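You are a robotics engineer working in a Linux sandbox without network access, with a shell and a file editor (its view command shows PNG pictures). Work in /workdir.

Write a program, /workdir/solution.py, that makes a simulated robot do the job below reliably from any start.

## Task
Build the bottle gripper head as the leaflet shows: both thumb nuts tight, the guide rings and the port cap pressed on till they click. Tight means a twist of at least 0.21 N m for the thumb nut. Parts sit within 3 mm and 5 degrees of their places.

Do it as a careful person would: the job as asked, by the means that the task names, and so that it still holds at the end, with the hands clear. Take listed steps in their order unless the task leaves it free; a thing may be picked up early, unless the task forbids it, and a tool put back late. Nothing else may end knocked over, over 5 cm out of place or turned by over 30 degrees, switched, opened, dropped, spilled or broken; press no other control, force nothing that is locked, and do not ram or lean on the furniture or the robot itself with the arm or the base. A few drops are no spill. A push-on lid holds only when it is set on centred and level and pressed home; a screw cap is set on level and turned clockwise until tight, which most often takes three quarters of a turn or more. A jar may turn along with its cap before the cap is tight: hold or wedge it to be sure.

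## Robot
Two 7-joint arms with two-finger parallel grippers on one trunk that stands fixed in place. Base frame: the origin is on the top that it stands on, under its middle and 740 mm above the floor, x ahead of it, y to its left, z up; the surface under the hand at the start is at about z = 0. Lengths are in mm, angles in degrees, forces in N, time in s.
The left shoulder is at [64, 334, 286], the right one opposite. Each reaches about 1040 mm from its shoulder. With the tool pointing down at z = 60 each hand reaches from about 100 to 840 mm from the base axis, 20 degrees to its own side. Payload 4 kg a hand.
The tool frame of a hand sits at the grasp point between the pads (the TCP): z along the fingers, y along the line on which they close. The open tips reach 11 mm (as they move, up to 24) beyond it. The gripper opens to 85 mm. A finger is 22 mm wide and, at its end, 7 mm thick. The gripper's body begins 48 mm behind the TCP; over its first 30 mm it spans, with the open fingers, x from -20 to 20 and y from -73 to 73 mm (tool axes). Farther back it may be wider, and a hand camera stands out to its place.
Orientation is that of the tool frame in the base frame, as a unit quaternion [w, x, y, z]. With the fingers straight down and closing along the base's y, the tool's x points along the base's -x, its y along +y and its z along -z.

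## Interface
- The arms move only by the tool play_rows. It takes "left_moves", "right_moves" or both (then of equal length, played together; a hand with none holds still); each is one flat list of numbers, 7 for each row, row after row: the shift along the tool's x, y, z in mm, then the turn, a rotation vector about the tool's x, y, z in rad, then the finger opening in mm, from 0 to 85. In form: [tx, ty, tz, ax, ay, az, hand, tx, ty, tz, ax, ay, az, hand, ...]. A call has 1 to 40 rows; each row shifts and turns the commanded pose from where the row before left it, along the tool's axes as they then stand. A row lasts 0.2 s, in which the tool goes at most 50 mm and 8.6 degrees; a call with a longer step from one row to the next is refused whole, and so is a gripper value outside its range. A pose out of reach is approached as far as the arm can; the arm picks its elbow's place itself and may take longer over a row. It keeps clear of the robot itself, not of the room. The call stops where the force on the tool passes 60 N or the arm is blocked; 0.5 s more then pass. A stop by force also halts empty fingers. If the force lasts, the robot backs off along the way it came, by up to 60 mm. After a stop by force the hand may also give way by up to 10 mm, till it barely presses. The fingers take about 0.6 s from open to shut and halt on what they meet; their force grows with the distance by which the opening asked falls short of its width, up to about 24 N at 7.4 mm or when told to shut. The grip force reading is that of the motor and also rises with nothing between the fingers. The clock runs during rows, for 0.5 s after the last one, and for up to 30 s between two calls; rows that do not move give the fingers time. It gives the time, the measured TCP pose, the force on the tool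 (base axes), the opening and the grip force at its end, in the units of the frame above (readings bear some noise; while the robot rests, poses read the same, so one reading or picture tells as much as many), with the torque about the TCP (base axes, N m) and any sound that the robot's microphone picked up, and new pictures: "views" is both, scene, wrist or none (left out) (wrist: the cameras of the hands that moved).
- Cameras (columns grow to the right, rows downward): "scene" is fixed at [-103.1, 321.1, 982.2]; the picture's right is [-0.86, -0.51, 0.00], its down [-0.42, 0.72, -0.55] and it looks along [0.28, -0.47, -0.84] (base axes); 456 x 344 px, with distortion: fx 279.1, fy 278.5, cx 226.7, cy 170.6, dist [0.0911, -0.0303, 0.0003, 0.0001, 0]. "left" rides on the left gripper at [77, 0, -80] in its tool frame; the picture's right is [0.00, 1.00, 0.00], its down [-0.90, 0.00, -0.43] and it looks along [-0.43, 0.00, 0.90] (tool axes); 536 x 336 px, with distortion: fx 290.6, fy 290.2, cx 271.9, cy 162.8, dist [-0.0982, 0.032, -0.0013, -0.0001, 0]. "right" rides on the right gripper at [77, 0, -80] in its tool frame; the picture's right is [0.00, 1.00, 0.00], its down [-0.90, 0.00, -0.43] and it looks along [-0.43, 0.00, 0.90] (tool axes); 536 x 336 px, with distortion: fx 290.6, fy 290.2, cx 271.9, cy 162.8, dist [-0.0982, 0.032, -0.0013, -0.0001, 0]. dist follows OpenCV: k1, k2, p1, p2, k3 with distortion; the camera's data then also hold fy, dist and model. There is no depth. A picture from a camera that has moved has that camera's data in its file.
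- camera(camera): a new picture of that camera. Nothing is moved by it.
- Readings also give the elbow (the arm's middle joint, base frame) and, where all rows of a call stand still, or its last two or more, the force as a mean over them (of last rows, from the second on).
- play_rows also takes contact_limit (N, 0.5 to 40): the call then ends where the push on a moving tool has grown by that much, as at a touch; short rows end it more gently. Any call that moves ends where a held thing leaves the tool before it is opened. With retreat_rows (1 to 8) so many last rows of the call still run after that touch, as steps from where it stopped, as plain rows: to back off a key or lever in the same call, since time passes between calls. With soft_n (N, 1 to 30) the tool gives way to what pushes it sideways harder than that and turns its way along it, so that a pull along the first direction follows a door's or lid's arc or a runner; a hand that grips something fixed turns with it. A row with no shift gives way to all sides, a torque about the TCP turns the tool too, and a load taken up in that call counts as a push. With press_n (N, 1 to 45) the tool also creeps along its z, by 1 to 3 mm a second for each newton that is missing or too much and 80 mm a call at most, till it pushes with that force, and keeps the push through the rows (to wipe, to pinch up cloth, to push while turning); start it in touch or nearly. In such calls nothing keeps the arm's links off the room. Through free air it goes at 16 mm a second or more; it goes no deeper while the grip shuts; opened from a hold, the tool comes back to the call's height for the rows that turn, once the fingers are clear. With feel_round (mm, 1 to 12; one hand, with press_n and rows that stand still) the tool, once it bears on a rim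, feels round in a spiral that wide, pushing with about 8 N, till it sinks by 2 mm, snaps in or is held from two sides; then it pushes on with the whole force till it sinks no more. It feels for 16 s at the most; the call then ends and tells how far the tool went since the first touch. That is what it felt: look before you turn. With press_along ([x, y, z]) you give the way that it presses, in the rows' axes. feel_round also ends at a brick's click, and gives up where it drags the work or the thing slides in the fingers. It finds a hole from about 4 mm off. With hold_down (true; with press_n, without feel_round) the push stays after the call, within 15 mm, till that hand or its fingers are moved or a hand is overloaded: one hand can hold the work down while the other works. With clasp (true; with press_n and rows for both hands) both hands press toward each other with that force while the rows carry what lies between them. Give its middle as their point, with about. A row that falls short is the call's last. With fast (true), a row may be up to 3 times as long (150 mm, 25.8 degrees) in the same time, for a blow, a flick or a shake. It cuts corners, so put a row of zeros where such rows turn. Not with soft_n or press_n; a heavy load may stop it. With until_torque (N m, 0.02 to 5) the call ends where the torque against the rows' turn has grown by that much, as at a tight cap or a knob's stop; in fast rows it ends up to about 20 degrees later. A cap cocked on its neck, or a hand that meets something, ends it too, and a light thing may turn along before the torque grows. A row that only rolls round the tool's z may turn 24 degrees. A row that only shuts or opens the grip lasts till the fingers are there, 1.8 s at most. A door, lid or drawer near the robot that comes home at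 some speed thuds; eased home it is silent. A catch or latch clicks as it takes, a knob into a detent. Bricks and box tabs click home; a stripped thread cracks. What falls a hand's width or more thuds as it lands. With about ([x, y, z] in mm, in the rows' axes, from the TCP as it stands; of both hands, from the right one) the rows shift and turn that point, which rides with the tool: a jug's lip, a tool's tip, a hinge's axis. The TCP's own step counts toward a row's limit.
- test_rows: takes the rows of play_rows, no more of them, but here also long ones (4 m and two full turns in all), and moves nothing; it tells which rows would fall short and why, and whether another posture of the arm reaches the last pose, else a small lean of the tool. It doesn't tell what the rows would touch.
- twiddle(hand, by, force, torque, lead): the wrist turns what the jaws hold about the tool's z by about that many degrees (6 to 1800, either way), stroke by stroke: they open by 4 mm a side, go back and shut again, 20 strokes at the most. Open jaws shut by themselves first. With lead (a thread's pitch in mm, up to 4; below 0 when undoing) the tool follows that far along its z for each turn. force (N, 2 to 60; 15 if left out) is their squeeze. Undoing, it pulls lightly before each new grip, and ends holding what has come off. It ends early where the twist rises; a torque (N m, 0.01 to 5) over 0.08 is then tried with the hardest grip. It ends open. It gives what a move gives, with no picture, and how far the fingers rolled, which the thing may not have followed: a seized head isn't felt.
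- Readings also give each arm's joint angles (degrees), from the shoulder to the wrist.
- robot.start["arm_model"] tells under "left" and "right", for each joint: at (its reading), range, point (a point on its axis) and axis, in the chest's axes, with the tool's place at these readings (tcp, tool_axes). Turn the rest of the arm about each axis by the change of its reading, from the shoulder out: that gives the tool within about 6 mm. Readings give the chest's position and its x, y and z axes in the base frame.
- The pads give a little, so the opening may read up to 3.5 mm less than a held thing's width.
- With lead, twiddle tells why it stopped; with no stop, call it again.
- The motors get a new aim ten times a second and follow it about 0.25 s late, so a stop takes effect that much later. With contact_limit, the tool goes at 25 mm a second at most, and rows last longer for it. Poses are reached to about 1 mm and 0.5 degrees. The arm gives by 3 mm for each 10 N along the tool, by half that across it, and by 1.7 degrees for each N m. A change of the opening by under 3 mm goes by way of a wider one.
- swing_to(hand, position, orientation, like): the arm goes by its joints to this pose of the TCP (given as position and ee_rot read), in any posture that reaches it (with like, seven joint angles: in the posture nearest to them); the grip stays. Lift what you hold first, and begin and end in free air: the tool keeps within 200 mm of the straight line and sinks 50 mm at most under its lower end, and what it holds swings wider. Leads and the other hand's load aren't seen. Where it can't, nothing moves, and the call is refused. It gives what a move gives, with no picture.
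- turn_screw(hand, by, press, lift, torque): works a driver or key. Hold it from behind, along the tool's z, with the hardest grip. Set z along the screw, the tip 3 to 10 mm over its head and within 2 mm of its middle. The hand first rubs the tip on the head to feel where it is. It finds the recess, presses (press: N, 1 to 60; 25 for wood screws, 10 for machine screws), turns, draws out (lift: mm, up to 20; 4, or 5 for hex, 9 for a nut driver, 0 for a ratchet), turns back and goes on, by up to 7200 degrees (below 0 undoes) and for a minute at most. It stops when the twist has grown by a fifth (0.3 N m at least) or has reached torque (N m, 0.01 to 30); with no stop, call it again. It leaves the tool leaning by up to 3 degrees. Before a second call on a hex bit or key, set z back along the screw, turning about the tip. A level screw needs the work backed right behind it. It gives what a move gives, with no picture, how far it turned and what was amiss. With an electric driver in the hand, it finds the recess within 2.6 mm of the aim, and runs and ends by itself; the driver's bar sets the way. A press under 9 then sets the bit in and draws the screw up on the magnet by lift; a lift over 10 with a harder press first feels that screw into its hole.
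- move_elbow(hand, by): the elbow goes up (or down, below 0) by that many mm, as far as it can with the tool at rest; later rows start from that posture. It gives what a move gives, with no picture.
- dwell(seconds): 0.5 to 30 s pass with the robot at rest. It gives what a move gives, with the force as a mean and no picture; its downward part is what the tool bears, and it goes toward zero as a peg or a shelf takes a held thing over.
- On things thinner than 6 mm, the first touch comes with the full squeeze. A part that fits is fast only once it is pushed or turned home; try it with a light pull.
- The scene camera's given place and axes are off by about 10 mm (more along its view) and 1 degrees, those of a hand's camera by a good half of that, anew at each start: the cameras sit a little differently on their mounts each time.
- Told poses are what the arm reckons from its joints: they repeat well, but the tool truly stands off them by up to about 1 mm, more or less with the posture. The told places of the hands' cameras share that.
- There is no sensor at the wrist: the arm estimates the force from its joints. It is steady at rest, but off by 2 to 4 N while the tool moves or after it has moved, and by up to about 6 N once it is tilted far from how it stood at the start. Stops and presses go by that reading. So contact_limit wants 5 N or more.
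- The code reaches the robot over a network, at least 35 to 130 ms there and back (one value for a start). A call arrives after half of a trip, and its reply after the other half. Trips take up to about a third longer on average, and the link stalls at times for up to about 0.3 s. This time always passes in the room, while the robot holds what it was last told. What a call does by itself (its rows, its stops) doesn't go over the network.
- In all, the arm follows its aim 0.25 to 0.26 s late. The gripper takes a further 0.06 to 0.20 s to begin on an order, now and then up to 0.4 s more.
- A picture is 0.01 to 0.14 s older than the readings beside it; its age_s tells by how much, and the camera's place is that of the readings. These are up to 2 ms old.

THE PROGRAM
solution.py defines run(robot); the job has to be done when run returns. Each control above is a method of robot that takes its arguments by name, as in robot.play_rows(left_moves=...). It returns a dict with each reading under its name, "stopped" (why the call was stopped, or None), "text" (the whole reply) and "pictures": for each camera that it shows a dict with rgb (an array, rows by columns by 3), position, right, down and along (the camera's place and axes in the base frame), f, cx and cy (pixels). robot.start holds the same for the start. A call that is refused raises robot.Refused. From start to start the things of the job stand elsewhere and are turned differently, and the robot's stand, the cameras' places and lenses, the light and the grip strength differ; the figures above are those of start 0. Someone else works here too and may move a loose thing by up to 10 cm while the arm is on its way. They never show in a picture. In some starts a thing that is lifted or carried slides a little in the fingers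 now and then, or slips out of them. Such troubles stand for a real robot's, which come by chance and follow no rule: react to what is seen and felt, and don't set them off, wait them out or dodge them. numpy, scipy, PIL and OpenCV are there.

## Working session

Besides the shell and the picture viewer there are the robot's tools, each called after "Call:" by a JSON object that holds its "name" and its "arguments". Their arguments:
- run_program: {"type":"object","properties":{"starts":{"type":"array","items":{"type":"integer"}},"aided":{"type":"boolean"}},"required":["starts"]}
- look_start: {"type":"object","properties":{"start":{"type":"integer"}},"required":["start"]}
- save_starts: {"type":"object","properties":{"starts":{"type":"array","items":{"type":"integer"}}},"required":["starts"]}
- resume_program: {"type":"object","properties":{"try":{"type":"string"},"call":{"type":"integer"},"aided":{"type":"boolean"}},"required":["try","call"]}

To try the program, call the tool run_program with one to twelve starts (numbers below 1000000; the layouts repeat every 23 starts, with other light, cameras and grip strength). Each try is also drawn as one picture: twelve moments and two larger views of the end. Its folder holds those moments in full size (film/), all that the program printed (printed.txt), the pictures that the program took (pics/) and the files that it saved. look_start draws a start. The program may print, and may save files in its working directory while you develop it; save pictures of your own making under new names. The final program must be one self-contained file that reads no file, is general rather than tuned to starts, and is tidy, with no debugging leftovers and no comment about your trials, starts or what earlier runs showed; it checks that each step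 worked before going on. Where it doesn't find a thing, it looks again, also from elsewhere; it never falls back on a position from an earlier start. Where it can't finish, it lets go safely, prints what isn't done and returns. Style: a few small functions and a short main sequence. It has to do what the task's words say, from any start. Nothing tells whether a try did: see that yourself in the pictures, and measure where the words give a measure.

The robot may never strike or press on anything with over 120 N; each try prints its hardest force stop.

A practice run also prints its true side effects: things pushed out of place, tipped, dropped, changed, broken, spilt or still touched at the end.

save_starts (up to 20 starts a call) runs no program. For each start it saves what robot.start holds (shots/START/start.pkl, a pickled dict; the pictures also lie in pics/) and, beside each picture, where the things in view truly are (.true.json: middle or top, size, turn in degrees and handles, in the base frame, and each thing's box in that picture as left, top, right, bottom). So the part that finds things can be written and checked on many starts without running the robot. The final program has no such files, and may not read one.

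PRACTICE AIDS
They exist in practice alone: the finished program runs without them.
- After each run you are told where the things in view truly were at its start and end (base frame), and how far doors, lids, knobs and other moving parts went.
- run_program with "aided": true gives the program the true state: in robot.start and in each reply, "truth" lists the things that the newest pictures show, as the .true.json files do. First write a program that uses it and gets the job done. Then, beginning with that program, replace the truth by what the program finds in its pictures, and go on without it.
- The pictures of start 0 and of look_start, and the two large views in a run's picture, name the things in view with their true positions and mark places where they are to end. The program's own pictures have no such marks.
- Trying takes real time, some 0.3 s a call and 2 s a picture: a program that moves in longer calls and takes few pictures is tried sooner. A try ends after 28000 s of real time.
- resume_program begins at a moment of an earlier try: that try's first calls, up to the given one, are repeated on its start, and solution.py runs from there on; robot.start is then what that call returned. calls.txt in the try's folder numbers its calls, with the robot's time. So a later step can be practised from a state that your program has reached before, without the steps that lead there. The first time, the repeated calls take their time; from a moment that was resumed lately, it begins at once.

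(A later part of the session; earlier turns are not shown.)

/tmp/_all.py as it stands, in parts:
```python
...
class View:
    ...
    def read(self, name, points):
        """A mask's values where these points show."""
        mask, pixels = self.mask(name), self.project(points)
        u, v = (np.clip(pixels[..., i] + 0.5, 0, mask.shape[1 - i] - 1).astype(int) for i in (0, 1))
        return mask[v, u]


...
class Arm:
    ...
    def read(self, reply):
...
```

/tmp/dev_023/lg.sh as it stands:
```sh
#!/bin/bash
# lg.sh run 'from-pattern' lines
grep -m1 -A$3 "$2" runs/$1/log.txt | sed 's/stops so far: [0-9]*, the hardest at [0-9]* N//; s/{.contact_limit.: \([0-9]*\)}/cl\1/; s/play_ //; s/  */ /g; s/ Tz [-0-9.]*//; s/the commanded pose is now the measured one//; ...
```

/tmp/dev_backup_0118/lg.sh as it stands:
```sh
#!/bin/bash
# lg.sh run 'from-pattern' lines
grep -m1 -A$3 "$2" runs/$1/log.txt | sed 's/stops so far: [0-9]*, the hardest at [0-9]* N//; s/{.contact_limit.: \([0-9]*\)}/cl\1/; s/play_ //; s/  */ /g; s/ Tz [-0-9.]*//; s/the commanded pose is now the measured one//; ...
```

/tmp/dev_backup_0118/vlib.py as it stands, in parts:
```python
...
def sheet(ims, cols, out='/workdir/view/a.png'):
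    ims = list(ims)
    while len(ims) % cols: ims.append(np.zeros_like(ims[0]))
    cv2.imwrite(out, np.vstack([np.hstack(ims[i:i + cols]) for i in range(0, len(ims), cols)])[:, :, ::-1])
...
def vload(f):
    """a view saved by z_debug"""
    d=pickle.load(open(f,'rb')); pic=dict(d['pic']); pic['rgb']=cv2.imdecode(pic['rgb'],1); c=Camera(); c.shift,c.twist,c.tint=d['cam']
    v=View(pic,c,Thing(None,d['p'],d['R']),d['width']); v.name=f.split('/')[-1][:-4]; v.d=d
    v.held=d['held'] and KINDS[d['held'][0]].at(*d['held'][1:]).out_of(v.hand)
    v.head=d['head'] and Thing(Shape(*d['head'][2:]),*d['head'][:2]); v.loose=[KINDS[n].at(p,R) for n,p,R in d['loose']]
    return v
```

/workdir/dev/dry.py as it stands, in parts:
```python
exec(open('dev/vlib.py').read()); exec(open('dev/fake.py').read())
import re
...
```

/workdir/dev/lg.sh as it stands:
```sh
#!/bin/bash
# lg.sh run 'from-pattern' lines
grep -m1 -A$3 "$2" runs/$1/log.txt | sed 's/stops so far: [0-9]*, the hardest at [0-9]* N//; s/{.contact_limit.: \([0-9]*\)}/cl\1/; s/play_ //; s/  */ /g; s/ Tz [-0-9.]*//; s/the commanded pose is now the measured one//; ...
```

Call:
{"name": "run_program", "arguments": {"starts": [58,59,60,61,62,63,64,65,66,67,68,69], "aided": true}}

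```text
start 58: the program ran to its end; ended at 1081 s after 509 calls; force stops 0; side effects: none; picture: runs/034_start58/film.png
truly, at the start (base frame, mm): buffer ring middle [296.0, 214.0, 4.0], turned 27.0 degrees; gripper bell middle [98.0, -142.0, 35.0], turned -31.0 degrees; rubber liner middle [9.0, -450.0, 26.0], turned -84.0 degrees; buffer ring middle [146.0, 35.0, 4.0], turned -13.0 degrees; gripper bell middle [184.0, 301.0, 35.0], turned 88.0 degrees; rubber liner middle [52.0, -234.0, 26.0], turned 156.0 degrees; buffer ring middle [432.0, 271.0, 4.0], turned -123.0 degrees; gripper bell middle [167.0, 410.0, 35.0], turned 65.0 degrees; rubber liner middle [450.0, -431.0, 26.0], turned -8.0 degrees; clamp plate middle [429.0, 1.0, 12.0], turned -94.0 degrees; guide ring middle [177.0, -431.0, 10.0], turned 124.0 degrees; guide ring middle [377.0, -351.0, 10.0], turned 21.0 degrees; guide ring middle [309.0, -469.0, 10.0], turned -9.0 degrees; thumb nut middle [435.0, -261.0, 14.0], turned -81.0 degrees; thumb nut middle [511.0, -432.0, 14.0], turned -150.0 degrees; leaflet middle [592.0, -31.0, 133.0], turned -92.0 degrees
truly, at the end (base frame, mm): gripper bell middle [265.0, -100.0, 88.0], turned -31.0 degrees; rubber liner middle [266.0, -17.0, 97.0], turned 28.0 degrees; buffer ring middle [265.0, -18.0, 49.0], turned -13.0 degrees; gripper bell middle [265.0, -17.0, 88.0], turned 116.0 degrees; rubber liner middle [265.0, -182.0, 97.0], turned 156.0 degrees; gripper bell middle [265.0, -182.0, 88.0], turned 9.0 degrees; rubber liner middle [265.0, -100.0, 97.0], turned 51.0 degrees; clamp plate middle [265.0, -99.0, 62.0], turned -90.0 degrees; guide ring middle [265.0, -182.0, 125.0], turned -156.0 degrees; guide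 ring middle [265.0, -100.0, 125.0], turned 22.0 degrees; guide ring middle [265.0, -17.0, 125.0], turned 51.0 degrees; thumb nut middle [265.0, 47.0, 79.0], turned -103.0 degrees; thumb nut middle [265.0, -247.0, 79.0], turned -104.0 degrees; port cap middle [203.0, -100.0, 47.0], turned 61.0 degrees
Trouble: the fingers did not get a buffer ring.
Trouble: a gripper bell slipped out of the fingers.
sim 1080 s, real 1734 s, cpu 97 s, calls 509

start 59: the program ran to its end; ended at 1074 s after 499 calls; force stops 0; side effects: none; picture: runs/034_start59/film.png
truly, at the start (base frame, mm): buffer ring middle [-1.0, 159.0, 4.0], turned -135.0 degrees; gripper bell middle [166.0, 392.0, 35.0], turned 14.0 degrees; rubber liner middle [487.0, -130.0, 26.0], turned 74.0 degrees; buffer ring middle [360.0, 468.0, 4.0], turned 122.0 degrees; gripper bell middle [166.0, 497.0, 35.0], turned 0.0 degrees; rubber liner middle [106.0, -194.0, 26.0], turned -117.0 degrees; buffer ring middle [456.0, 399.0, 4.0], turned 165.0 degrees; gripper bell middle [480.0, 501.0, 35.0], turned 97.0 degrees; rubber liner middle [195.0, -313.0, 26.0], turned 164.0 degrees; clamp plate middle [352.0, 245.0, 12.0], turned -103.0 degrees; guide ring middle [399.0, -13.0, 10.0], turned -160.0 degrees; guide ring middle [336.0, -322.0, 10.0], turned 16.0 degrees; guide ring middle [282.0, -121.0, 10.0], turned 35.0 degrees; thumb nut middle [250.0, 305.0, 14.0], turned 172.0 degrees; thumb nut middle [206.0, 60.0, 14.0], turned -2.0 degrees; port cap middle [376.0, -166.0, 12.0], turned -129.0 degrees
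truly, at the end (base frame, mm): gripper bell middle [264.0, 17.0, 88.0], turned -26.0 degrees; rubber liner middle [265.0, 99.0, 97.0], turned 112.0 degrees; gripper bell middle [264.0, 183.0, 88.0], turned -80.0 degrees; rubber liner middle [265.0, 17.0, 97.0], turned -122.0 degrees; gripper bell middle [265.0, 100.0, 88.0], turned 5.0 degrees; rubber liner middle [265.0, 182.0, 97.0], turned 161.0 degrees; clamp plate middle [265.0, 100.0, 62.0], turned 90.0 degrees; guide ring middle [265.0, 100.0, 125.0], turned -160.0 degrees; guide ring middle [264.0, 17.0, 125.0], turned 15.0 degrees; guide ring middle [264.0, 183.0, 125.0], turned 35.0 degrees; thumb nut middle [265.0, -47.0, 79.0], turned -1.0 degrees; port cap middle [203.0, 100.0, 47.0], turned -69.0 degrees
Trouble: a gripper bell is no longer where it was seen.
Trouble: a gripper bell is no longer where it was seen.
Trouble: a thumb nut slipped out of the fingers.
sim 1074 s, real 1741 s, cpu 125 s, calls 499

start 60: the program ran to its end; ended at 1049 s after 514 calls; force stops 0; side effects: none; picture: runs/034_start60/film.png
truly, at the start (base frame, mm): buffer ring middle [95.0, 57.0, 4.0], turned -152.0 degrees; gripper bell middle [259.0, 81.0, 35.0], turned -92.0 degrees; rubber liner middle [147.0, -238.0, 26.0], turned -149.0 degrees; buffer ring middle [320.0, -5.0, 4.0], turned -84.0 degrees; gripper bell middle [139.0, -20.0, 35.0], turned 21.0 degrees; rubber liner middle [217.0, -359.0, 26.0], turned 1.0 degrees; buffer ring middle [180.0, 135.0, 4.0], turned -148.0 degrees; gripper bell middle [59.0, 190.0, 35.0], turned 118.0 degrees; rubber liner middle [233.0, -642.0, 26.0], turned 102.0 degrees; clamp plate middle [426.0, -47.0, 15.0], turned -98.0 degrees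; guide ring middle [135.0, -456.0, 10.0], turned -66.0 degrees; guide ring middle [262.0, -455.0, 10.0], turned -49.0 degrees; thumb nut middle [451.0, -438.0, 14.0], turned 98.0 degrees; thumb nut middle [435.0, -495.0, 14.0], turned -19.0 degrees; port cap middle [259.0, -525.0, 12.0], turned -172.0 degrees; leaflet middle [600.0, -248.0, 133.0], turned -92.0 degrees
truly, at the end (base frame, mm): gripper bell middle [265.0, -200.0, 88.0], turned -92.0 degrees; rubber liner middle [265.0, -117.0, 97.0], turned -152.0 degrees; gripper bell middle [265.0, -118.0, 88.0], turned 21.0 degrees; rubber liner middle [264.0, -283.0, 97.0], turned -22.0 degrees; gripper bell middle [265.0, -283.0, 88.0], turned 126.0 degrees; rubber liner middle [265.0, -200.0, 97.0], turned -177.0 degrees; clamp plate middle [265.0, -201.0, 62.0], turned -90.0 degrees; guide ring middle [265.0, -283.0, 125.0], turned -26.0 degrees; guide ring middle [265.0, -118.0, 125.0], turned 21.0 degrees; guide ring middle [265.0, -200.0, 125.0], turned 152.0 degrees; thumb nut middle [265.0, -347.0, 79.0], turned 74.0 degrees; thumb nut middle [265.0, -53.0, 79.0], turned 89.0 degrees; port cap middle [203.0, -200.0, 47.0], turned -13.0 degrees
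Trouble: a gripper bell slipped out of the fingers.
sim 1049 s, real 1694 s, cpu 90 s, calls 514

start 61: the program ran to its end; ended at 1095 s after 511 calls; force stops 0; side effects: none; picture: runs/034_start61/film.png
truly, at the start (base frame, mm): buffer ring middle [413.0, 226.0, 4.0], turned 171.0 degrees; gripper bell middle [109.0, -91.0, 35.0], turned -55.0 degrees; rubber liner middle [452.0, -589.0, 26.0], turned 19.0 degrees; buffer ring middle [309.0, 36.0, 4.0], turned 12.0 degrees; gripper bell middle [262.0, 116.0, 35.0], turned -165.0 degrees; rubber liner middle [214.0, -455.0, 26.0], turned 37.0 degrees; buffer ring middle [56.0, 229.0, 4.0], turned -135.0 degrees; gripper bell middle [112.0, 91.0, 35.0], turned -2.0 degrees; rubber liner middle [420.0, -414.0, 26.0], turned -97.0 degrees; clamp plate middle [371.0, -117.0, 16.0], turned -97.0 degrees; guide ring middle [226.0, -534.0, 10.0], turned -174.0 degrees; guide ring middle [292.0, -445.0, 10.0], turned 167.0 degrees; thumb nut middle [399.0, -354.0, 14.0], turned -31.0 degrees; thumb nut middle [171.0, -280.0, 14.0], turned 168.0 degrees; port cap middle [189.0, -386.0, 12.0], turned 41.0 degrees; leaflet middle [579.0, -200.0, 133.0], turned -90.0 degrees
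truly, at the end (base frame, mm): gripper bell middle [265.0, -200.0, 88.0], turned -55.0 degrees; rubber liner middle [265.0, -201.0, 97.0], turned 103.0 degrees; gripper bell middle [265.0, -283.0, 88.0], turned -157.0 degrees; rubber liner middle [265.0, -283.0, 97.0], turned 80.0 degrees; buffer ring middle [265.0, -282.0, 49.0], turned -26.0 degrees; gripper bell middle [265.0, -118.0, 88.0], turned -2.0 degrees; rubber liner middle [265.0, -118.0, 97.0], turned -99.0 degrees; clamp plate middle [265.0, -201.0, 62.0], turned -90.0 degrees; guide ring middle [265.0, -200.0, 125.0], turned -134.0 degrees; guide ring middle [265.0, -283.0, 125.0], turned -28.0 degrees; guide ring middle [265.0, -118.0, 125.0], turned -133.0 degrees; thumb nut middle [265.0, -53.0, 79.0], turned -52.0 degrees; thumb nut middle [265.0, -347.0, 79.0], turned 142.0 degrees; port cap middle [203.0, -200.0, 47.0], turned -169.0 degrees
Trouble: a gripper bell slipped out of the fingers.
sim 1095 s, real 1834 s, cpu 117 s, calls 511

start 62: the program ran to its end; ended at 1212 s after 529 calls; force stops 0; side effects: none; picture: runs/034_start62/film.png
truly, at the start (base frame, mm): buffer ring middle [505.0, -29.0, 4.0], turned -125.0 degrees; gripper bell middle [411.0, 85.0, 35.0], turned -178.0 degrees; rubber liner middle [333.0, -646.0, 26.0], turned 127.0 degrees; buffer ring middle [165.0, -37.0, 4.0], turned -165.0 degrees; gripper bell middle [277.0, 34.0, 35.0], turned -94.0 degrees; rubber liner middle [217.0, -759.0, 26.0], turned -24.0 degrees; buffer ring middle [62.0, 124.0, 4.0], turned 54.0 degrees; gripper bell middle [188.0, 210.0, 35.0], turned -130.0 degrees; rubber liner middle [489.0, -668.0, 26.0], turned -172.0 degrees; clamp plate middle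 [385.0, -166.0, 17.0], turned -88.0 degrees; guide ring middle [64.0, -434.0, 10.0], turned 83.0 degrees; guide ring middle [321.0, -515.0, 10.0], turned -150.0 degrees; guide ring middle [100.0, -701.0, 10.0], turned 79.0 degrees; thumb nut middle [127.0, -247.0, 14.0], turned -31.0 degrees; thumb nut middle [166.0, -687.0, 14.0], turned -75.0 degrees; port cap middle [405.0, -597.0, 12.0], turned 108.0 degrees
truly, at the end (base frame, mm): gripper bell middle [265.0, -300.0, 88.0], turned -178.0 degrees; rubber liner middle [265.0, -383.0, 97.0], turned 125.0 degrees; gripper bell middle [265.0, -217.0, 88.0], turned -74.0 degrees; rubber liner middle [265.0, -299.0, 97.0], turned 88.0 degrees; gripper bell middle [265.0, -382.0, 88.0], turned -170.0 degrees; rubber liner middle [265.0, -218.0, 97.0], turned -158.0 degrees; clamp plate middle [265.0, -299.0, 62.0], turned -90.0 degrees; guide ring middle [265.0, -382.0, 125.0], turned 133.0 degrees; guide ring middle [265.0, -300.0, 125.0], turned -130.0 degrees; guide ring middle [265.0, -217.0, 125.0], turned 169.0 degrees; thumb nut middle [265.0, -153.0, 79.0], turned 162.0 degrees; thumb nut middle [265.0, -447.0, 79.0], turned -50.0 degrees; port cap middle [203.0, -300.0, 47.0], turned -141.0 degrees
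sim 1212 s, real 1903 s, cpu 136 s, calls 529

start 63: the program ran to its end; ended at 1264 s after 558 calls; force stops 0; side effects: none; picture: runs/034_start63/film.png
truly, at the start (base frame, mm): buffer ring middle [233.0, 518.0, 4.0], turned -46.0 degrees; gripper bell middle [252.0, 319.0, 35.0], turned 60.0 degrees; rubber liner middle [424.0, -224.0, 26.0], turned -39.0 degrees; buffer ring middle [458.0, 489.0, 4.0], turned -106.0 degrees; gripper bell middle [150.0, 425.0, 35.0], turned -150.0 degrees; rubber liner middle [381.0, -158.0, 26.0], turned 84.0 degrees; buffer ring middle [186.0, 245.0, 4.0], turned 7.0 degrees; gripper bell middle [163.0, 154.0, 35.0], turned -53.0 degrees; rubber liner middle [216.0, -66.0, 26.0], turned -45.0 degrees; clamp plate middle [386.0, 120.0, 17.0], turned -93.0 degrees; guide ring middle [235.0, -355.0, 10.0], turned -91.0 degrees; guide ring middle [106.0, -205.0, 10.0], turned -104.0 degrees; guide ring middle [264.0, -478.0, 10.0], turned -16.0 degrees; thumb nut middle [332.0, -250.0, 14.0], turned -132.0 degrees; thumb nut middle [109.0, -72.0, 14.0], turned -153.0 degrees; port cap middle [354.0, -331.0, 12.0], turned 123.0 degrees
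truly, at the end (base frame, mm): gripper bell middle [265.0, 82.0, 88.0], turned 59.0 degrees; rubber liner middle [265.0, 82.0, 97.0], turned -37.0 degrees; gripper bell middle [265.0, -83.0, 88.0], turned 130.0 degrees; rubber liner middle [265.0, 0.0, 97.0], turned 86.0 degrees; gripper bell middle [264.0, 0.0, 88.0], turned -5.0 degrees; rubber liner middle [264.0, -82.0, 97.0], turned 46.0 degrees; clamp plate middle [264.0, -1.0, 62.0], turned -90.0 degrees; guide ring middle [264.0, 0.0, 125.0], turned -92.0 degrees; guide ring middle [265.0, 82.0, 125.0], turned -164.0 degrees; guide ring middle [265.0, -83.0, 125.0], turned 54.0 degrees; thumb nut middle [265.0, -147.0, 79.0], turned -16.0 degrees; thumb nut middle [265.0, 147.0, 79.0], turned 86.0 degrees; port cap middle [203.0, 0.0, 47.0], turned 93.0 degrees
Trouble: the fingers did not get a buffer ring.
Trouble: a gripper bell slipped out of the fingers.
Trouble: a thumb nut slipped out of the fingers.
Trouble: a rubber liner cannot be gripped where it is.
Trouble: a rubber liner cannot be gripped where it is.
Trouble: a rubber liner cannot be gripped where it is.
sim 1264 s, real 2123 s, cpu 202 s, calls 558

start 64: the program ran to its end; ended at 462 s after 198 calls; force stops 0; side effects: none; picture: runs/034_start64/film.png
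truly, at the start (base frame, mm): buffer ring middle [154.0, 276.0, 4.0], turned -5.0 degrees; gripper bell middle [260.0, 610.0, 35.0], turned 22.0 degrees; rubber liner middle [359.0, 107.0, 26.0], turned -54.0 degrees; buffer ring middle [331.0, 263.0, 4.0], turned 2.0 degrees; gripper bell middle [406.0, 593.0, 35.0], turned 167.0 degrees; rubber liner middle [401.0, -289.0, 26.0], turned -14.0 degrees; buffer ring middle [327.0, 428.0, 4.0], turned 62.0 degrees; gripper bell middle [113.0, 654.0, 35.0], turned 178.0 degrees; rubber liner middle [235.0, -164.0, 26.0], turned -35.0 degrees; clamp plate middle [390.0, 330.0, 17.0], turned -90.0 degrees; guide ring middle [152.0, 147.0, 10.0], turned 86.0 degrees; guide ring middle [378.0, -53.0, 10.0], turned 133.0 degrees; guide ring middle [115.0, -218.0, 10.0], turned -120.0 degrees; thumb nut middle [402.0, 31.0, 14.0], turned 174.0 degrees; thumb nut middle [142.0, 55.0, 14.0], turned 13.0 degrees; port cap middle [381.0, -210.0, 12.0], turned 68.0 degrees
truly, at the end (base frame, mm): buffer ring middle [59.0, 282.0, 4.0], turned -15.0 degrees; gripper bell middle [260.0, 610.0, 35.0], turned 22.0 degrees; rubber liner middle [359.0, 107.0, 26.0], turned -54.0 degrees; buffer ring middle [265.0, 200.0, 49.0], turned 11.0 degrees; gripper bell middle [406.0, 593.0, 35.0], turned 167.0 degrees; rubber liner middle [401.0, -289.0, 26.0], turned -14.0 degrees; buffer ring middle [265.0, 283.0, 49.0], turned 62.0 degrees; gripper bell middle [113.0, 654.0, 35.0], turned 178.0 degrees; rubber liner middle [235.0, -164.0, 26.0], turned -35.0 degrees; clamp plate middle [390.0, 330.0, 17.0], turned -90.0 degrees; guide ring middle [152.0, 147.0, 10.0], turned 86.0 degrees; guide ring middle [378.0, -53.0, 10.0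], turned 133.0 degrees; guide ring middle [115.0, -218.0, 10.0], turned -120.0 degrees; thumb nut middle [402.0, 31.0, 14.0], turned 174.0 degrees; thumb nut middle [142.0, 55.0, 14.0], turned 13.0 degrees; port cap middle [381.0, -210.0, 12.0], turned 68.0 degrees
Trouble: the fingers did not get a buffer ring.
Trouble: a buffer ring cannot be gripped where it is.
Trouble: a buffer ring cannot be gripped where it is.
Trouble: a buffer ring cannot be gripped where it is.
Trouble: a buffer ring cannot be gripped where it is.
Trouble: a buffer ring cannot be gripped where it is.
Trouble: a buffer ring cannot be gripped where it is.
Trouble: a buffer ring cannot be gripped where it is.
Trouble: a buffer ring cannot be gripped where it is.
Trouble: a buffer ring cannot be gripped where it is.
Stopped: the step was tried in vain. Not done: buffer ring, gripper bell, gripper bell, gripper bell, clamp plate, thumb nut, thumb nut, rubber liner, rubber liner, rubber liner, guide ring, guide ring, guide ring, port cap
sim 462 s, real 811 s, cpu 132 s, calls 198

start 65: the program ran to its end; ended at 1256 s after 559 calls; force stops 0; side effects: none; picture: runs/034_start65/film.png
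truly, at the start (base frame, mm): buffer ring middle [326.0, 360.0, 4.0], turned -42.0 degrees; gripper bell middle [139.0, 412.0, 35.0], turned 42.0 degrees; rubber liner middle [387.0, -65.0, 26.0], turned -17.0 degrees; buffer ring middle [240.0, 588.0, 4.0], turned 1.0 degrees; gripper bell middle [273.0, 470.0, 35.0], turned -121.0 degrees; rubber liner middle [271.0, -82.0, 26.0], turned 86.0 degrees; buffer ring middle [471.0, 473.0, 4.0], turned 91.0 degrees; gripper bell middle [363.0, 652.0, 35.0], turned -22.0 degrees; rubber liner middle [187.0, -165.0, 26.0], turned -10.0 degrees; clamp plate middle [390.0, 330.0, 17.0], turned -90.0 degrees; guide ring middle [103.0, 57.0, 10.0], turned -37.0 degrees; guide ring middle [285.0, -191.0, 10.0], turned -34.0 degrees; guide ring middle [105.0, -218.0, 10.0], turned 134.0 degrees; thumb nut middle [305.0, -3.0, 14.0], turned -45.0 degrees; thumb nut middle [185.0, 154.0, 14.0], turned 105.0 degrees; port cap middle [393.0, 4.0, 12.0], turned -72.0 degrees
truly, at the end (base frame, mm): gripper bell middle [265.0, 117.0, 88.0], turned -17.0 degrees; rubber liner middle [265.0, 200.0, 97.0], turned 20.0 degrees; gripper bell middle [265.0, 282.0, 88.0], turned -151.0 degrees; rubber liner middle [265.0, 282.0, 97.0], turned 88.0 degrees; gripper bell middle [265.0, 199.0, 88.0], turned -32.0 degrees; rubber liner middle [264.0, 117.0, 97.0], turned -9.0 degrees; clamp plate middle [265.0, 199.0, 62.0], turned -90.0 degrees; guide ring middle [265.0, 117.0, 125.0], turned -38.0 degrees; guide ring middle [265.0, 199.0, 125.0], turned -34.0 degrees; guide ring middle [265.0, 282.0, 125.0], turned 117.0 degrees; thumb nut middle [265.0, 347.0, 79.0], turned 38.0 degrees; thumb nut middle [265.0, 53.0, 79.0],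 turned 90.0 degrees; port cap middle [203.0, 200.0, 47.0], turned -63.0 degrees
Trouble: the fingers did not get a buffer ring.
Trouble: a guide ring slipped out of the fingers.
Trouble: a guide ring cannot be gripped where it is.
sim 1256 s, real 2067 s, cpu 150 s, calls 559

start 66: the program ran to its end; ended at 662 s after 285 calls; force stops 0; side effects: none; picture: runs/034_start66/film.png
truly, at the start (base frame, mm): buffer ring middle [175.0, 596.0, 4.0], turned 43.0 degrees; gripper bell middle [68.0, 466.0, 35.0], turned -126.0 degrees; rubber liner middle [167.0, -328.0, 26.0], turned -45.0 degrees; buffer ring middle [279.0, 264.0, 4.0], turned 63.0 degrees; gripper bell middle [170.0, 315.0, 35.0], turned -102.0 degrees; rubber liner middle [347.0, -77.0, 26.0], turned 111.0 degrees; buffer ring middle [414.0, 381.0, 4.0], turned -7.0 degrees; gripper bell middle [306.0, 448.0, 35.0], turned 105.0 degrees; rubber liner middle [250.0, -234.0, 26.0], turned 70.0 degrees; clamp plate middle [359.0, 135.0, 14.0], turned -89.0 degrees; guide ring middle [380.0, -206.0, 10.0], turned -116.0 degrees; guide ring middle [130.0, -97.0, 10.0], turned 57.0 degrees; guide ring middle [374.0, -462.0, 10.0], turned -127.0 degrees; thumb nut middle [47.0, -185.0, 14.0], turned 65.0 degrees; thumb nut middle [87.0, 41.0, 14.0], turned 148.0 degrees; port cap middle [315.0, -147.0, 12.0], turned -101.0 degrees
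truly, at the end (base frame, mm): gripper bell middle [215.0, -32.0, 88.0], turned 95.0 degrees; rubber liner middle [167.0, -328.0, 26.0], turned -45.0 degrees; gripper bell middle [215.0, 132.0, 88.0], turned -72.0 degrees; rubber liner middle [347.0, -77.0, 26.0], turned 111.0 degrees; gripper bell middle [215.0, 51.0, 88.0], turned 85.0 degrees; rubber liner middle [250.0, -234.0, 26.0], turned 70.0 degrees; clamp plate middle [354.0, 344.0, 10.0], turned 13.0 degrees; guide ring middle [380.0, -206.0, 10.0], turned -116.0 degrees; guide ring middle [130.0, -97.0, 10.0], turned 57.0 degrees; guide ring middle [374.0, -462.0, 10.0], turned -127.0 degrees; thumb nut middle [47.0, -185.0, 14.0], turned 65.0 degrees; thumb nut middle [87.0, 41.0, 14.0], turned 148.0 degrees; port cap middle [315.0, -147.0, 12.0], turned -101.0 degrees
Trouble: a clamp plate slipped out of the fingers.
Trouble: a clamp plate slipped out of the fingers.
Trouble: the fingers did not get a clamp plate.
Trouble: a clamp plate cannot be gripped where it is.
Trouble: a clamp plate cannot be gripped where it is.
Trouble: a clamp plate cannot be gripped where it is.
Trouble: a clamp plate cannot be gripped where it is.
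Trouble: a clamp plate cannot be gripped where it is.
Trouble: a clamp plate cannot be gripped where it is.
Trouble: a clamp plate cannot be gripped where it is.
Stopped: the step was tried in vain. Not done: clamp plate, thumb nut, thumb nut, rubber liner, rubber liner, rubber liner, guide ring, guide ring, guide ring, port cap
sim 662 s, real 1128 s, cpu 166 s, calls 285

start 67: the program ran to its end; ended at 998 s after 487 calls; force stops 0; side effects: none; picture: runs/034_start67/film.png
truly, at the start (base frame, mm): buffer ring middle [176.0, 356.0, 4.0], turned -22.0 degrees; gripper bell middle [186.0, 443.0, 35.0], turned -85.0 degrees; rubber liner middle [379.0, -204.0, 26.0], turned -145.0 degrees; buffer ring middle [180.0, 647.0, 4.0], turned 169.0 degrees; gripper bell middle [389.0, 666.0, 35.0], turned 106.0 degrees; buffer ring middle [383.0, 526.0, 4.0], turned -131.0 degrees; gripper bell middle [281.0, 568.0, 35.0], turned -112.0 degrees; rubber liner middle [211.0, -3.0, 26.0], turned 70.0 degrees; clamp plate middle [390.0, 330.0, 17.0], turned -90.0 degrees; guide ring middle [336.0, -10.0, 10.0], turned -63.0 degrees; guide ring middle [392.0, -125.0, 10.0], turned -27.0 degrees; guide ring middle [124.0, -154.0, 10.0], turned -29.0 degrees; thumb nut middle [415.0, 54.0, 14.0], turned -130.0 degrees; thumb nut middle [304.0, -89.0, 14.0], turned 138.0 degrees; port cap middle [308.0, -233.0, 12.0], turned 57.0 degrees; leaflet middle [592.0, 162.0, 133.0], turned -94.0 degrees
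truly, at the end (base frame, mm): gripper bell middle [265.0, 117.0, 88.0], turned -165.0 degrees; rubber liner middle [265.0, 199.0, 97.0], turned -106.0 degrees; gripper bell middle [265.0, 199.0, 88.0], turned 16.0 degrees; rubber liner middle [265.0, 117.0, 97.0], turned -171.0 degrees; gripper bell middle [265.0, 282.0, 88.0], turned -132.0 degrees; rubber liner middle [265.0, 282.0, 97.0], turned 68.0 degrees; clamp plate middle [265.0, 199.0, 62.0], turned -90.0 degrees; guide ring middle [265.0, 282.0, 125.0], turned -33.0 degrees; guide ring middle [265.0, 199.0, 125.0], turned -27.0 degrees; guide ring middle [265.0, 117.0, 125.0], turned -29.0 degrees; thumb nut middle [265.0, 53.0, 79.0], turned 174.0 degrees; port cap middle [203.0, 200.0, 47.0], turned -143.0 degrees
sim 998 s, real 1576 s, cpu 60 s, calls 487

start 68: the program ran to its end; ended at 1121 s after 554 calls; force stops 0; side effects: none; picture: runs/034_start68/film.png
truly, at the start (base frame, mm): buffer ring middle [314.0, 387.0, 4.0], turned -7.0 degrees; gripper bell middle [58.0, -110.0, 35.0], turned 6.0 degrees; rubber liner middle [120.0, -527.0, 26.0], turned 151.0 degrees; buffer ring middle [284.0, 75.0, 4.0], turned -103.0 degrees; gripper bell middle [107.0, 221.0, 35.0], turned -80.0 degrees; rubber liner middle [95.0, -457.0, 26.0], turned 147.0 degrees; buffer ring middle [182.0, 352.0, 4.0], turned -156.0 degrees; gripper bell middle [64.0, 96.0, 35.0], turned -75.0 degrees; rubber liner middle [-13.0, -169.0, 26.0], turned -115.0 degrees; clamp plate middle [292.0, 53.0, 17.0], turned -92.0 degrees; guide ring middle [-65.0, -356.0, 10.0], turned -114.0 degrees; guide ring middle [342.0, -412.0, 10.0], turned -164.0 degrees; guide ring middle [266.0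, -519.0, 10.0], turned 81.0 degrees; thumb nut middle [303.0, -306.0, 14.0], turned -87.0 degrees; thumb nut middle [224.0, -306.0, 14.0], turned -133.0 degrees; leaflet middle [485.0, -48.0, 133.0], turned -84.0 degrees
truly, at the end (base frame, mm): gripper bell middle [165.0, -100.0, 88.0], turned 5.0 degrees; rubber liner middle [165.0, -18.0, 97.0], turned -89.0 degrees; gripper bell middle [165.0, -182.0, 88.0], turned -4.0 degrees; rubber liner middle [165.0, -182.0, 97.0], turned -105.0 degrees; gripper bell middle [165.0, -18.0, 88.0], turned -74.0 degrees; rubber liner middle [164.0, -99.0, 97.0], turned -124.0 degrees; clamp plate middle [165.0, -100.0, 62.0], turned -90.0 degrees; guide ring middle [165.0, -182.0, 125.0], turned 106.0 degrees; guide ring middle [165.0, -100.0, 125.0], turned -134.0 degrees; guide ring middle [165.0, -18.0, 125.0], turned 151.0 degrees; thumb nut middle [165.0, 47.0, 79.0], turned -165.0 degrees; thumb nut middle [165.0, -247.0, 79.0], turned -89.0 degrees; port cap middle [103.0, -100.0, 47.0], turned -167.0 degrees
sim 1121 s, real 1798 s, cpu 77 s, calls 554

start 69: the program ran to its end; ended at 1108 s after 519 calls; force stops 0; side effects: none; picture: runs/034_start69/film.png
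truly, at the start (base frame, mm): buffer ring middle [173.0, -122.0, 4.0], turned -61.0 degrees; rubber liner middle [321.0, -248.0, 26.0], turned -112.0 degrees; buffer ring middle [313.0, 92.0, 4.0], turned 6.0 degrees; gripper bell middle [65.0, 225.0, 35.0], turned 95.0 degrees; rubber liner middle [291.0, -495.0, 26.0], turned -10.0 degrees; buffer ring middle [231.0, 23.0, 4.0], turned -177.0 degrees; gripper bell middle [138.0, -18.0, 35.0], turned 40.0 degrees; rubber liner middle [219.0, -454.0, 26.0], turned 164.0 degrees; clamp plate middle [396.0, -27.0, 15.0], turned -90.0 degrees; guide ring middle [267.0, -574.0, 10.0], turned 57.0 degrees; guide ring middle [334.0, -398.0, 10.0], turned 3.0 degrees; guide ring middle [28.0, -511.0, 10.0], turned 109.0 degrees; thumb nut middle [104.0, -238.0, 14.0], turned 46.0 degrees; thumb nut middle [298.0, -648.0, 14.0], turned 166.0 degrees; port cap middle [310.0, -168.0, 12.0], turned 45.0 degrees; leaflet middle [594.0, -215.0, 133.0], turned -92.0 degrees
truly, at the end (base frame, mm): gripper bell middle [265.0, -118.0, 88.0], turned 124.0 degrees; rubber liner middle [265.0, -200.0, 97.0], turned -122.0 degrees; gripper bell middle [265.0, -283.0, 88.0], turned -165.0 degrees; rubber liner middle [265.0, -118.0, 97.0], turned 29.0 degrees; gripper bell middle [265.0, -200.0, 88.0], turned 40.0 degrees; rubber liner middle [266.0, -283.0, 97.0], turned -168.0 degrees; clamp plate middle [265.0, -200.0, 62.0], turned -90.0 degrees; guide ring middle [265.0, -200.0, 125.0], turned 87.0 degrees; guide ring middle [265.0, -118.0, 125.0], turned 53.0 degrees; guide ring middle [265.0, -283.0, 125.0], turned -171.0 degrees; thumb nut middle [265.0, -347.0, 79.0], turned -72.0 degrees; thumb nut middle [265.0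, -53.0, 79.0], turned -92.0 degrees; port cap middle [203.0, -200.0, 47.0], turned -144.0 degrees
Trouble: a thumb nut slipped out of the fingers.
sim 1108 s, real 1782 s, cpu 105 s, calls 519
```

```bash
cd /workdir; dev/lg.sh 034_start66 "MOUNT (clamp" 120 200 | grep -v "presence\|SHOWS\|shows ->" | head -110
```

```text
 269.9 MOUNT (clamp plate, [ 0. 0. 59.5])
 269.9 plan -> (<clamp plate [359.1 135.4 10.6] [91.6 -1.5 12.4]>, left, <clamp plate [ 0. 0. 10.4] [180. 0. 180.]>, <clamp plate [360. 400. 0.]>) cpu 8.3
 269.9 PICK (<clamp plate [359.1 135.4 10.6] [91.6 -1.5 12.4]>, left, <clamp plate [ 0. 0. 10.4] [180. 0. 180.]>)
 281.3 #138 l 11 [359.1 134.4 90.8] [91.6 1.5 0.1] w 54.4 F [-0.1 0.4 0.1] j3 -14 f0 
 282.8 #139 l 3 [358.8 134.6 90.8] [91.6 1.6 0.1] w 68.5 F [ 0.2 0.7 -0.1] j3 -14 f0 
 282.8 picture v035 #140 pick
 282.8 fit in confirm <clamp plate [359.1 135.4 10.6] [91.6 -1.5 12.4]> moved [0.4 0.9 0.5] [-0. -0.2 0.1] share 0.96
 285.1 #141 l 1 {'contact_limit': 10.0} [358.1 135.5 56. ] [91.6 1.6 0.1] w 68.5 F [-0.1 -0.7 0.6] j3 -12 f0 
 287.2 #142 l 1 {'contact_limit': 8.0} [358.6 135.4 20.1] [91.6 1.6 -0.2] w 68.5 F [0.4 0.8 1.1] j3 -9 f0 
 288.9 #143 l 3 [358.8 135.2 20.4] [91.5 1.6 -0.5] w 57.6 F [0.4 0.9 0.9] j3 -9 f32 
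 290.1 #144 l 3 [358.5 136.2 91.7] [92.1 1.8 0.1] w 57.6 F [ 0.1 0. -2.1] j3 -15 f32 
 290.1 SET_DOWN (left, (<clamp plate [360. 400. 0.]>))
 295.0 #145 l 20 [361.1 400.1 91.6] [179.4 0.1 -0.1] w 57.6 F [ 1.3 1.4 -1.4] j3 5 f31 
 298.1 #146 l 2 cl10 [360.1 399. 28.8] [179.8 -0.2 0.3] w 57.6 F [ 0.4 0.8 -0.8] j3 2 f31 
 299.7 #147 l 6 cl6 [360.2 400.2 19.6] [179.8 -0.3 0.2] w 57.6 F [ 1.1 1.6 -0.8] j3 2 f31 STOP 
 301.2 #148 l 3 [360.3 400.3 19.7] [179.8 -0.3 0.2] w 67.5 F [0.7 1.7 0.3] j3 2 f0 
 302.4 #149 l 3 [360.8 399.4 90.2] [179.8 -0.5 0.1] w 67.5 F [-0.3 0.5 0.2] j3 4 f0 
 302.4 plan -> (<clamp plate [360. 400. 0.]>, left, <clamp plate [ 0. 0. 21.] [180. 0. 180.]>, None) cpu 0.1
 302.4 PICK (<clamp plate [360. 400. 0.]>, left, <clamp plate [ 0. 0. 21.] [180. 0. 180.]>)
 304.6 #150 l 7 [359.8 399.9 90.2] [179.9 0.5 0.1] w 67.5 F [1.2 0.4 0.6] j3 4 f0 
 305.9 #151 l 3 [360. 400. 90.7] [179.9 0.3 0.1] w 67.5 F [1.1 0.5 0.3] j3 4 f0 
 305.9 picture v036 #152 pick
 305.9 fit in confirm <clamp plate [360. 400. 0.]> moved [ 1.4 -0.1 -0.2] [ 0.3 -0.1 -0.2] share 0.97
 308.1 #153 l 1 {'contact_limit': 10.0} [361. 400.5 56.3] [179.9 -0.1 0.1] w 67.5 F [-0.5 1.3 2.2] j3 3 f0 
 310.2 #154 l 1 {'contact_limit': 8.0} [361. 400.1 19.5] [179.9 0. -0.5] w 67.5 F [-0.5 -0.1 0.2] j3 3 f0 
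 311.7 #155 l 3 [361. 399.9 19.8] [179.9 -0.1 -0.5] w 57.9 F [-0.2 0.5 0.2] j3 3 f32 
 312.9 #156 l 3 [361.7 400.2 92.2] [179.9 -0.1 0.1] w 57.9 F [-0.6 -0.8 -3.3] j3 4 f32 
 312.9 INSERT (left, [ 0. 0. 59.5])
 317.0 #157 l 18 [300.6 118.3 250. ] [101.2 -0. -0.2] w 0.0 F [-0.6 -0.3 -0.3] j3 -23 f25 STOP heard: thud | stopped in row 16 (left hand): the held thing left the tool; 
 317.0 TROUBLE in insert a clamp plate slipped out of the fingers
 317.0 picture v037 #158 shows
 320.1 #159 l 8 [183.1 23.8 295.5] [40. 5.4 -0. ] w 0.0 F [ 0.8 0.1 -1.4] j3 -41 f24 
 321.9 #160 l 3 [182.8 23.5 295.6] [40.1 5.3 0. ] w 85.1 F [ 0.2 0.3 -0.9] j3 -41 f0 
 321.9 picture v038 #161 shows
 325.9 #162 l 13 [248.6 22.6 295.8] [140. 5.1 -0.1] w 85.1 F [-0.3 0.2 0.4] j3 -23 f0 
 325.9 picture v039 #163 shows
 325.9 SEARCH (clamp plate, ([337.9 289.4 134.7], [337.9 289.4 134.7]))
 329.5 #164 l 8 [376.6 303.9 230.1] [-160.1 5. 0. ] w 85.1 F [0.5 0.8 0.5] j3 3 f0 
 329.5 picture v040 #165 search
 334.3 #166 l 16 [331.7 248.2 230.6] [80.3 5. -0.1] w 85.1 F [0.5 1.3 0.4] j3 -15 f0 
 334.3 picture v041 #167 search
 334.3 search -> True cpu 4.1
 334.3 plan -> (<clamp plate [318.3 117.4 9.3] [ 75.9 0.1 -18.4]>, left, <clamp plate [ 0. 0. 11.6] [180. 0. 180.]>, <clamp plate [360. 400. 0.]>) cpu 6.6
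 334.3 PICK (<clamp plate [318.3 117.4 9.3] [ 75.9 0.1 -18.4]>, left, <clamp plate [ 0. 0. 11.6] [180. 0. 180.]>)
 346.6 #168 l 3 [331.7 248.1 230.7] [80.3 5. -0.1] w 68.5 F [0.3 0.2 0.4] j3 -15 f0 
 348.8 #169 l 7 [316.7 116.2 91.4] [75.9 -0.1 -0.1] w 68.5 F [ 0.7 -0.1 0.5] j3 -18 f0 
 348.8 picture v042 #170 pick
 348.8 fit in confirm <clamp plate [318.3 117.4 9.3] [ 75.9 0.1 -18.4]> moved [0.1 1.2 0.1] [-0.4 -0.1 -0.2] share 0.89
 351.1 #171 l 1 {'contact_limit': 12.0} [317.5 118.5 56.4] [75.9 -0.1 -0.1] w 68.5 F [-0.2 -0.5 0.6] j3 -15 f0 
 353.4 #172 l 1 {'contact_limit': 10.0} [317.1 117.8 19.7] [75.4 -0. 0. ] w 68.5 F [0.3 0. 0.6] j3 -11 f0 
 354.8 #173 l 3 [317.1 117.7 20.1] [75.4 -0. 0. ] w 56.3 F [-0.4 -0.5 2.8] j3 -11 f32 
 356.0 #174 l 3 [317.5 117.8 90.7] [75.9 -0. 0.3] w 56.3 F [-0.1 -0.2 -2.6] j3 -19 f32 
 356.0 SET_DOWN (left, (<clamp plate [360. 400. 0.]>))
 360.9 #175 l 22 [360.7 397.9 246.6] [179. -0.3 0.1] w 0.0 F [0.5 0.4 0.9] j3 6 f26 STOP heard: thud | stopped in row 20 (left hand): the held thing left the tool; 
 360.9 TROUBLE in set_down a clamp plate slipped out of the fingers
 360.9 picture v043 #176 shows
 365.2 #177 l 14 [230.8 -49.5 277.8] [99.9 19.8 -0.1] w 0.0 F [ 0.2 0.9 -0.1] j3 -25 f26 
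 367.1 #178 l 3 [231.1 -49.2 277.9] [99.9 19.9 -0. ] w 84.8 F [ 0.6 1. -0.2] j3 -25 f0 
 367.1 picture v044 #179 shows
 370.2 #180 l 9 [198.1 56.5 299.4] [160.2 -9.7 0.1] w 84.8 F [0.3 1.2 1.7] j3 -19 f0 
 370.2 picture v045 #181 shows
 370.2 SEARCH (clamp plate, ([334. 224.7 139.6], [334. 224.7 139.6]))
 373.4 #182 l 9 [351.8 125.2 213.2] [99.5 20. 0.1] w 84.8 F [ 0.2 0.9 -0.5] j3 -14 f0 
 373.4 picture v046 #183 search
 376.4 #184 l 11 [434.7 224.5 212.9] [-179.9 19.6 0.2] w 84.8 F [-0.1 0.5 -0.2] j3 7 f0 
 376.4 picture v047 #185 search
 376.4 search -> True cpu 4.5
 376.4 plan -> (<clamp plate [354.7 344.5 7.6] [ 13. 0. -15.2]>, right, <clamp plate [41. 0. 13.4] [180. 0. 180.]>, <clamp plate [ 480. -320. 0.]>) cpu 4.8
 376.4 PICK (<clamp plate [354.7 344.5 7.6] [ 13. 0. -15.2]>, right, <clamp plate [41. 0. 13.4] [180. 0. 180.]>)
 390.2 #186 l 18 [ 59.5 688.7 401.9] [-89.8 -0.3 0.2] w 84.8 F [-0.1 -0.2 -0.4] j3 48 f0 
 399.5 #187 r 37 [315. 336.1 91.4] [-167. 0.2 -0.1] w 54.4 F [-1.2 0.7 1.5] j3 -28 f0 
 401.6 #188 r 3 [313.7 336.4 89.9] [-167. 0.2 -0.1] w 68.5 F [0.3 0.3 2.7] j3 -28 f0 
 401.6 picture v048 #189 pick
 401.6 fit in confirm <clamp plate [354.7 344.5 7.6] [ 13. 0. -15.2]> moved [-0.5 -1.8 0. ] [ 0.2 -0.1 -0.2] share 0.94
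 403.9 #190 r 1 {'contact_limit': 14.0} [315.1 333.5 55.5] [-167. 0.2 -0.1] w 68.5 F [-1.2 -0.8 0.4] j3 -28 f0 
 406.2 #191 r 1 {'contact_limit': 12.0} [314.6 333.1 30.2] [-167.5 -0.3 0.3] w 68.8 F [-1.7 -2.1 4.6] j3 -26 f1 STOP 
 407.5 #192 r 3 [314.6 333.6 30.4] [-167.5 -0.3 0.3] w 68.8 F [-1.2 -0.4 4.5] j3 -26 f1 
 409.1 #193 r 3 [313.8 333.5 90.5] [-167. -0.4 -0.1] w 68.5 F [-1.9 0.5 3.2] j3 -26 f0 
 409.1 TROUBLE in pick the fingers did not get a clamp plate
 409.1 picture v049 #194 shows
 412.9 #195 r 14 [238.4 85.6 296.1] [-120. 4.8 -0.2] w 68.5 F [-1.3 -0.4 2.7] j3 -48 f0 
 414.3 #196 r 3 [238.2 86.1 296.5] [-119.9 4.9 -0.2] w 85.1 F [-0.9 0.5 1.9] j3 -48 f0 
 414.3 picture v050 #197 shows
 417.9 #198 r 11 [197.2 56.8 299.6] [159.7 -10. -0. ] w 85.1 F [-0.3 0.1 1.2] j3 -28 f0 
 417.9 picture v051 #199 shows
 417.9 SEARCH (clamp plate, ([354.6 342.7 7.8], [354.6 342.7 7.8]))
 421.9 #200 r 13 [350.8 324.6 232.5] [-99.6 -9.9 -0.3] w 85.1 F [-0.8 -0.2 -0.1] j3 -44 f0 
 421.9 picture v052 #201 search
 430.3 #202 r 36 [ 55.3 -688.2 400.2] [89.9 0. -0.3] w 85.1 F [-1.1 -1.3 0.1] j3 1 f0 
 431.2 #203 r 1 [ 60.9 -690.8 400.1] [89.9 0.1 0.2] w 85.1 F [-1.8 1. 1.1] j3 1 f0 
 435.3 #204 l 17 [429.5 276.2 210.2] [139.5 20.2 -0.2] w 84.8 F [0.1 0.5 1. ] j3 -2 f0 
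 436.1 #205 l 1 [431.9 278.8 211.5] [140.1 19.8 0.4] w 84.8 F [ 0.1 -0.1 0.5] j3 -2 f0 
 436.1 picture v053 #206 search
 436.1 search -> True cpu 5.4
 436.1 TROUBLE in plan a clamp plate cannot be gripped where it is
 436.1 picture v054 #207 shows
 446.9 #208 l 9 [255.1 34.7 296.4] [160.2 5.1 -0.4] w 84.8 F [-0.7 -0.1 -0.1] j3 -11 f0 
 446.9 picture v055 #209 shows
 450.9 #210 l 13 [195. 12.9 295.5] [60.1 4.9 -0. ] w 84.8 F [-0.5 1.2 -0.3] j3 -29 f0 
 450.9 picture v056 #211 shows
 450.9 SEARCH (clamp plate, ([355.6 342.6 8.8], [355.6 342.6 8.8]))
```

```bash
cd /workdir; grep -n "picture\|TROUBLE\|MOUNT" runs/034_start64/log.txt | sed -n 17,60p | cut -c1-120
```

```text
39:  61.9 MOUNT (buffer ring, [ 0  0 45])
44:  98.5    picture v017 #40 pick
52: 107.8    picture v018 #46 insert
62: 115.5    picture v019 #53 shows
65: 115.5 MOUNT (buffer ring, [-82.5   0.   45. ])
72: 131.8    picture v020 #58 pick
80: 140.6    picture v021 #64 insert
90: 148.1    picture v022 #71 shows
93: 148.1 MOUNT (buffer ring, [82.5  0.  45. ])
99: 168.1    picture v023 #75 pick
106: 176.7 TROUBLE in pick the fingers did not get a buffer ring
108: 176.7    picture v024 #81 shows
112: 181.7    picture v025 #84 shows
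115: 185.8    picture v026 #86 shows
120: 190.9    picture v027 #88 search
122: 195.1    picture v028 #90 search
124: 195.1 TROUBLE in plan a buffer ring cannot be gripped where it is
126: 195.1    picture v029 #91 shows
129: 207.5    picture v030 #93 shows
132: 212.0    picture v031 #95 shows
137: 215.2    picture v032 #97 search
139: 217.1    picture v033 #99 search
143: 237.7    picture v034 #103 search
145: 242.6    picture v035 #105 search
147: 242.6 TROUBLE in plan a buffer ring cannot be gripped where it is
149: 242.6    picture v036 #106 shows
152: 252.8    picture v037 #108 shows
155: 254.8    picture v038 #110 shows
160: 257.9    picture v039 #112 search
162: 260.2    picture v040 #114 search
164: 265.0    picture v041 #116 search
166: 266.9    picture v042 #118 search
168: 266.9 TROUBLE in plan a buffer ring cannot be gripped where it is
170: 266.9    picture v043 #119 shows
173: 279.8    picture v044 #121 shows
176: 284.8    picture v045 #123 shows
181: 291.1    picture v046 #125 search
183: 292.9    picture v047 #127 search
185: 296.9    picture v048 #129 search
187: 301.6    picture v049 #131 search
189: 301.6 TROUBLE in plan a buffer ring cannot be gripped where it is
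191: 301.6    picture v050 #132 shows
194: 312.9    picture v051 #134 shows
197: 316.7    picture v052 #136 shows
```

```bash
cd /workdir; cat > /tmp/t16.py <<'E'
exec(open('dev/vlib.py').read())
ims=[]
for a in sys.argv[1:]:
    r,n=a.split(':'); v=vload(f'runs/{r}/v{int(n):03d}.pkl'); im=v.rgb.copy(); cv2.putText(im,a,(2,12),0,.45,(255,0,0)); ims.append(im)
sheet(ims,3)
E
python3 /tmp/t16.py 034_start64:24 034_start64:27 034_start64:28 034_start64:33 034_start64:35 034_start64:40 034_start66:41 034_start66:47 034_start66:48 034_start66:52 034_start66:53 034_start66:57
```

```text
(no output)
```

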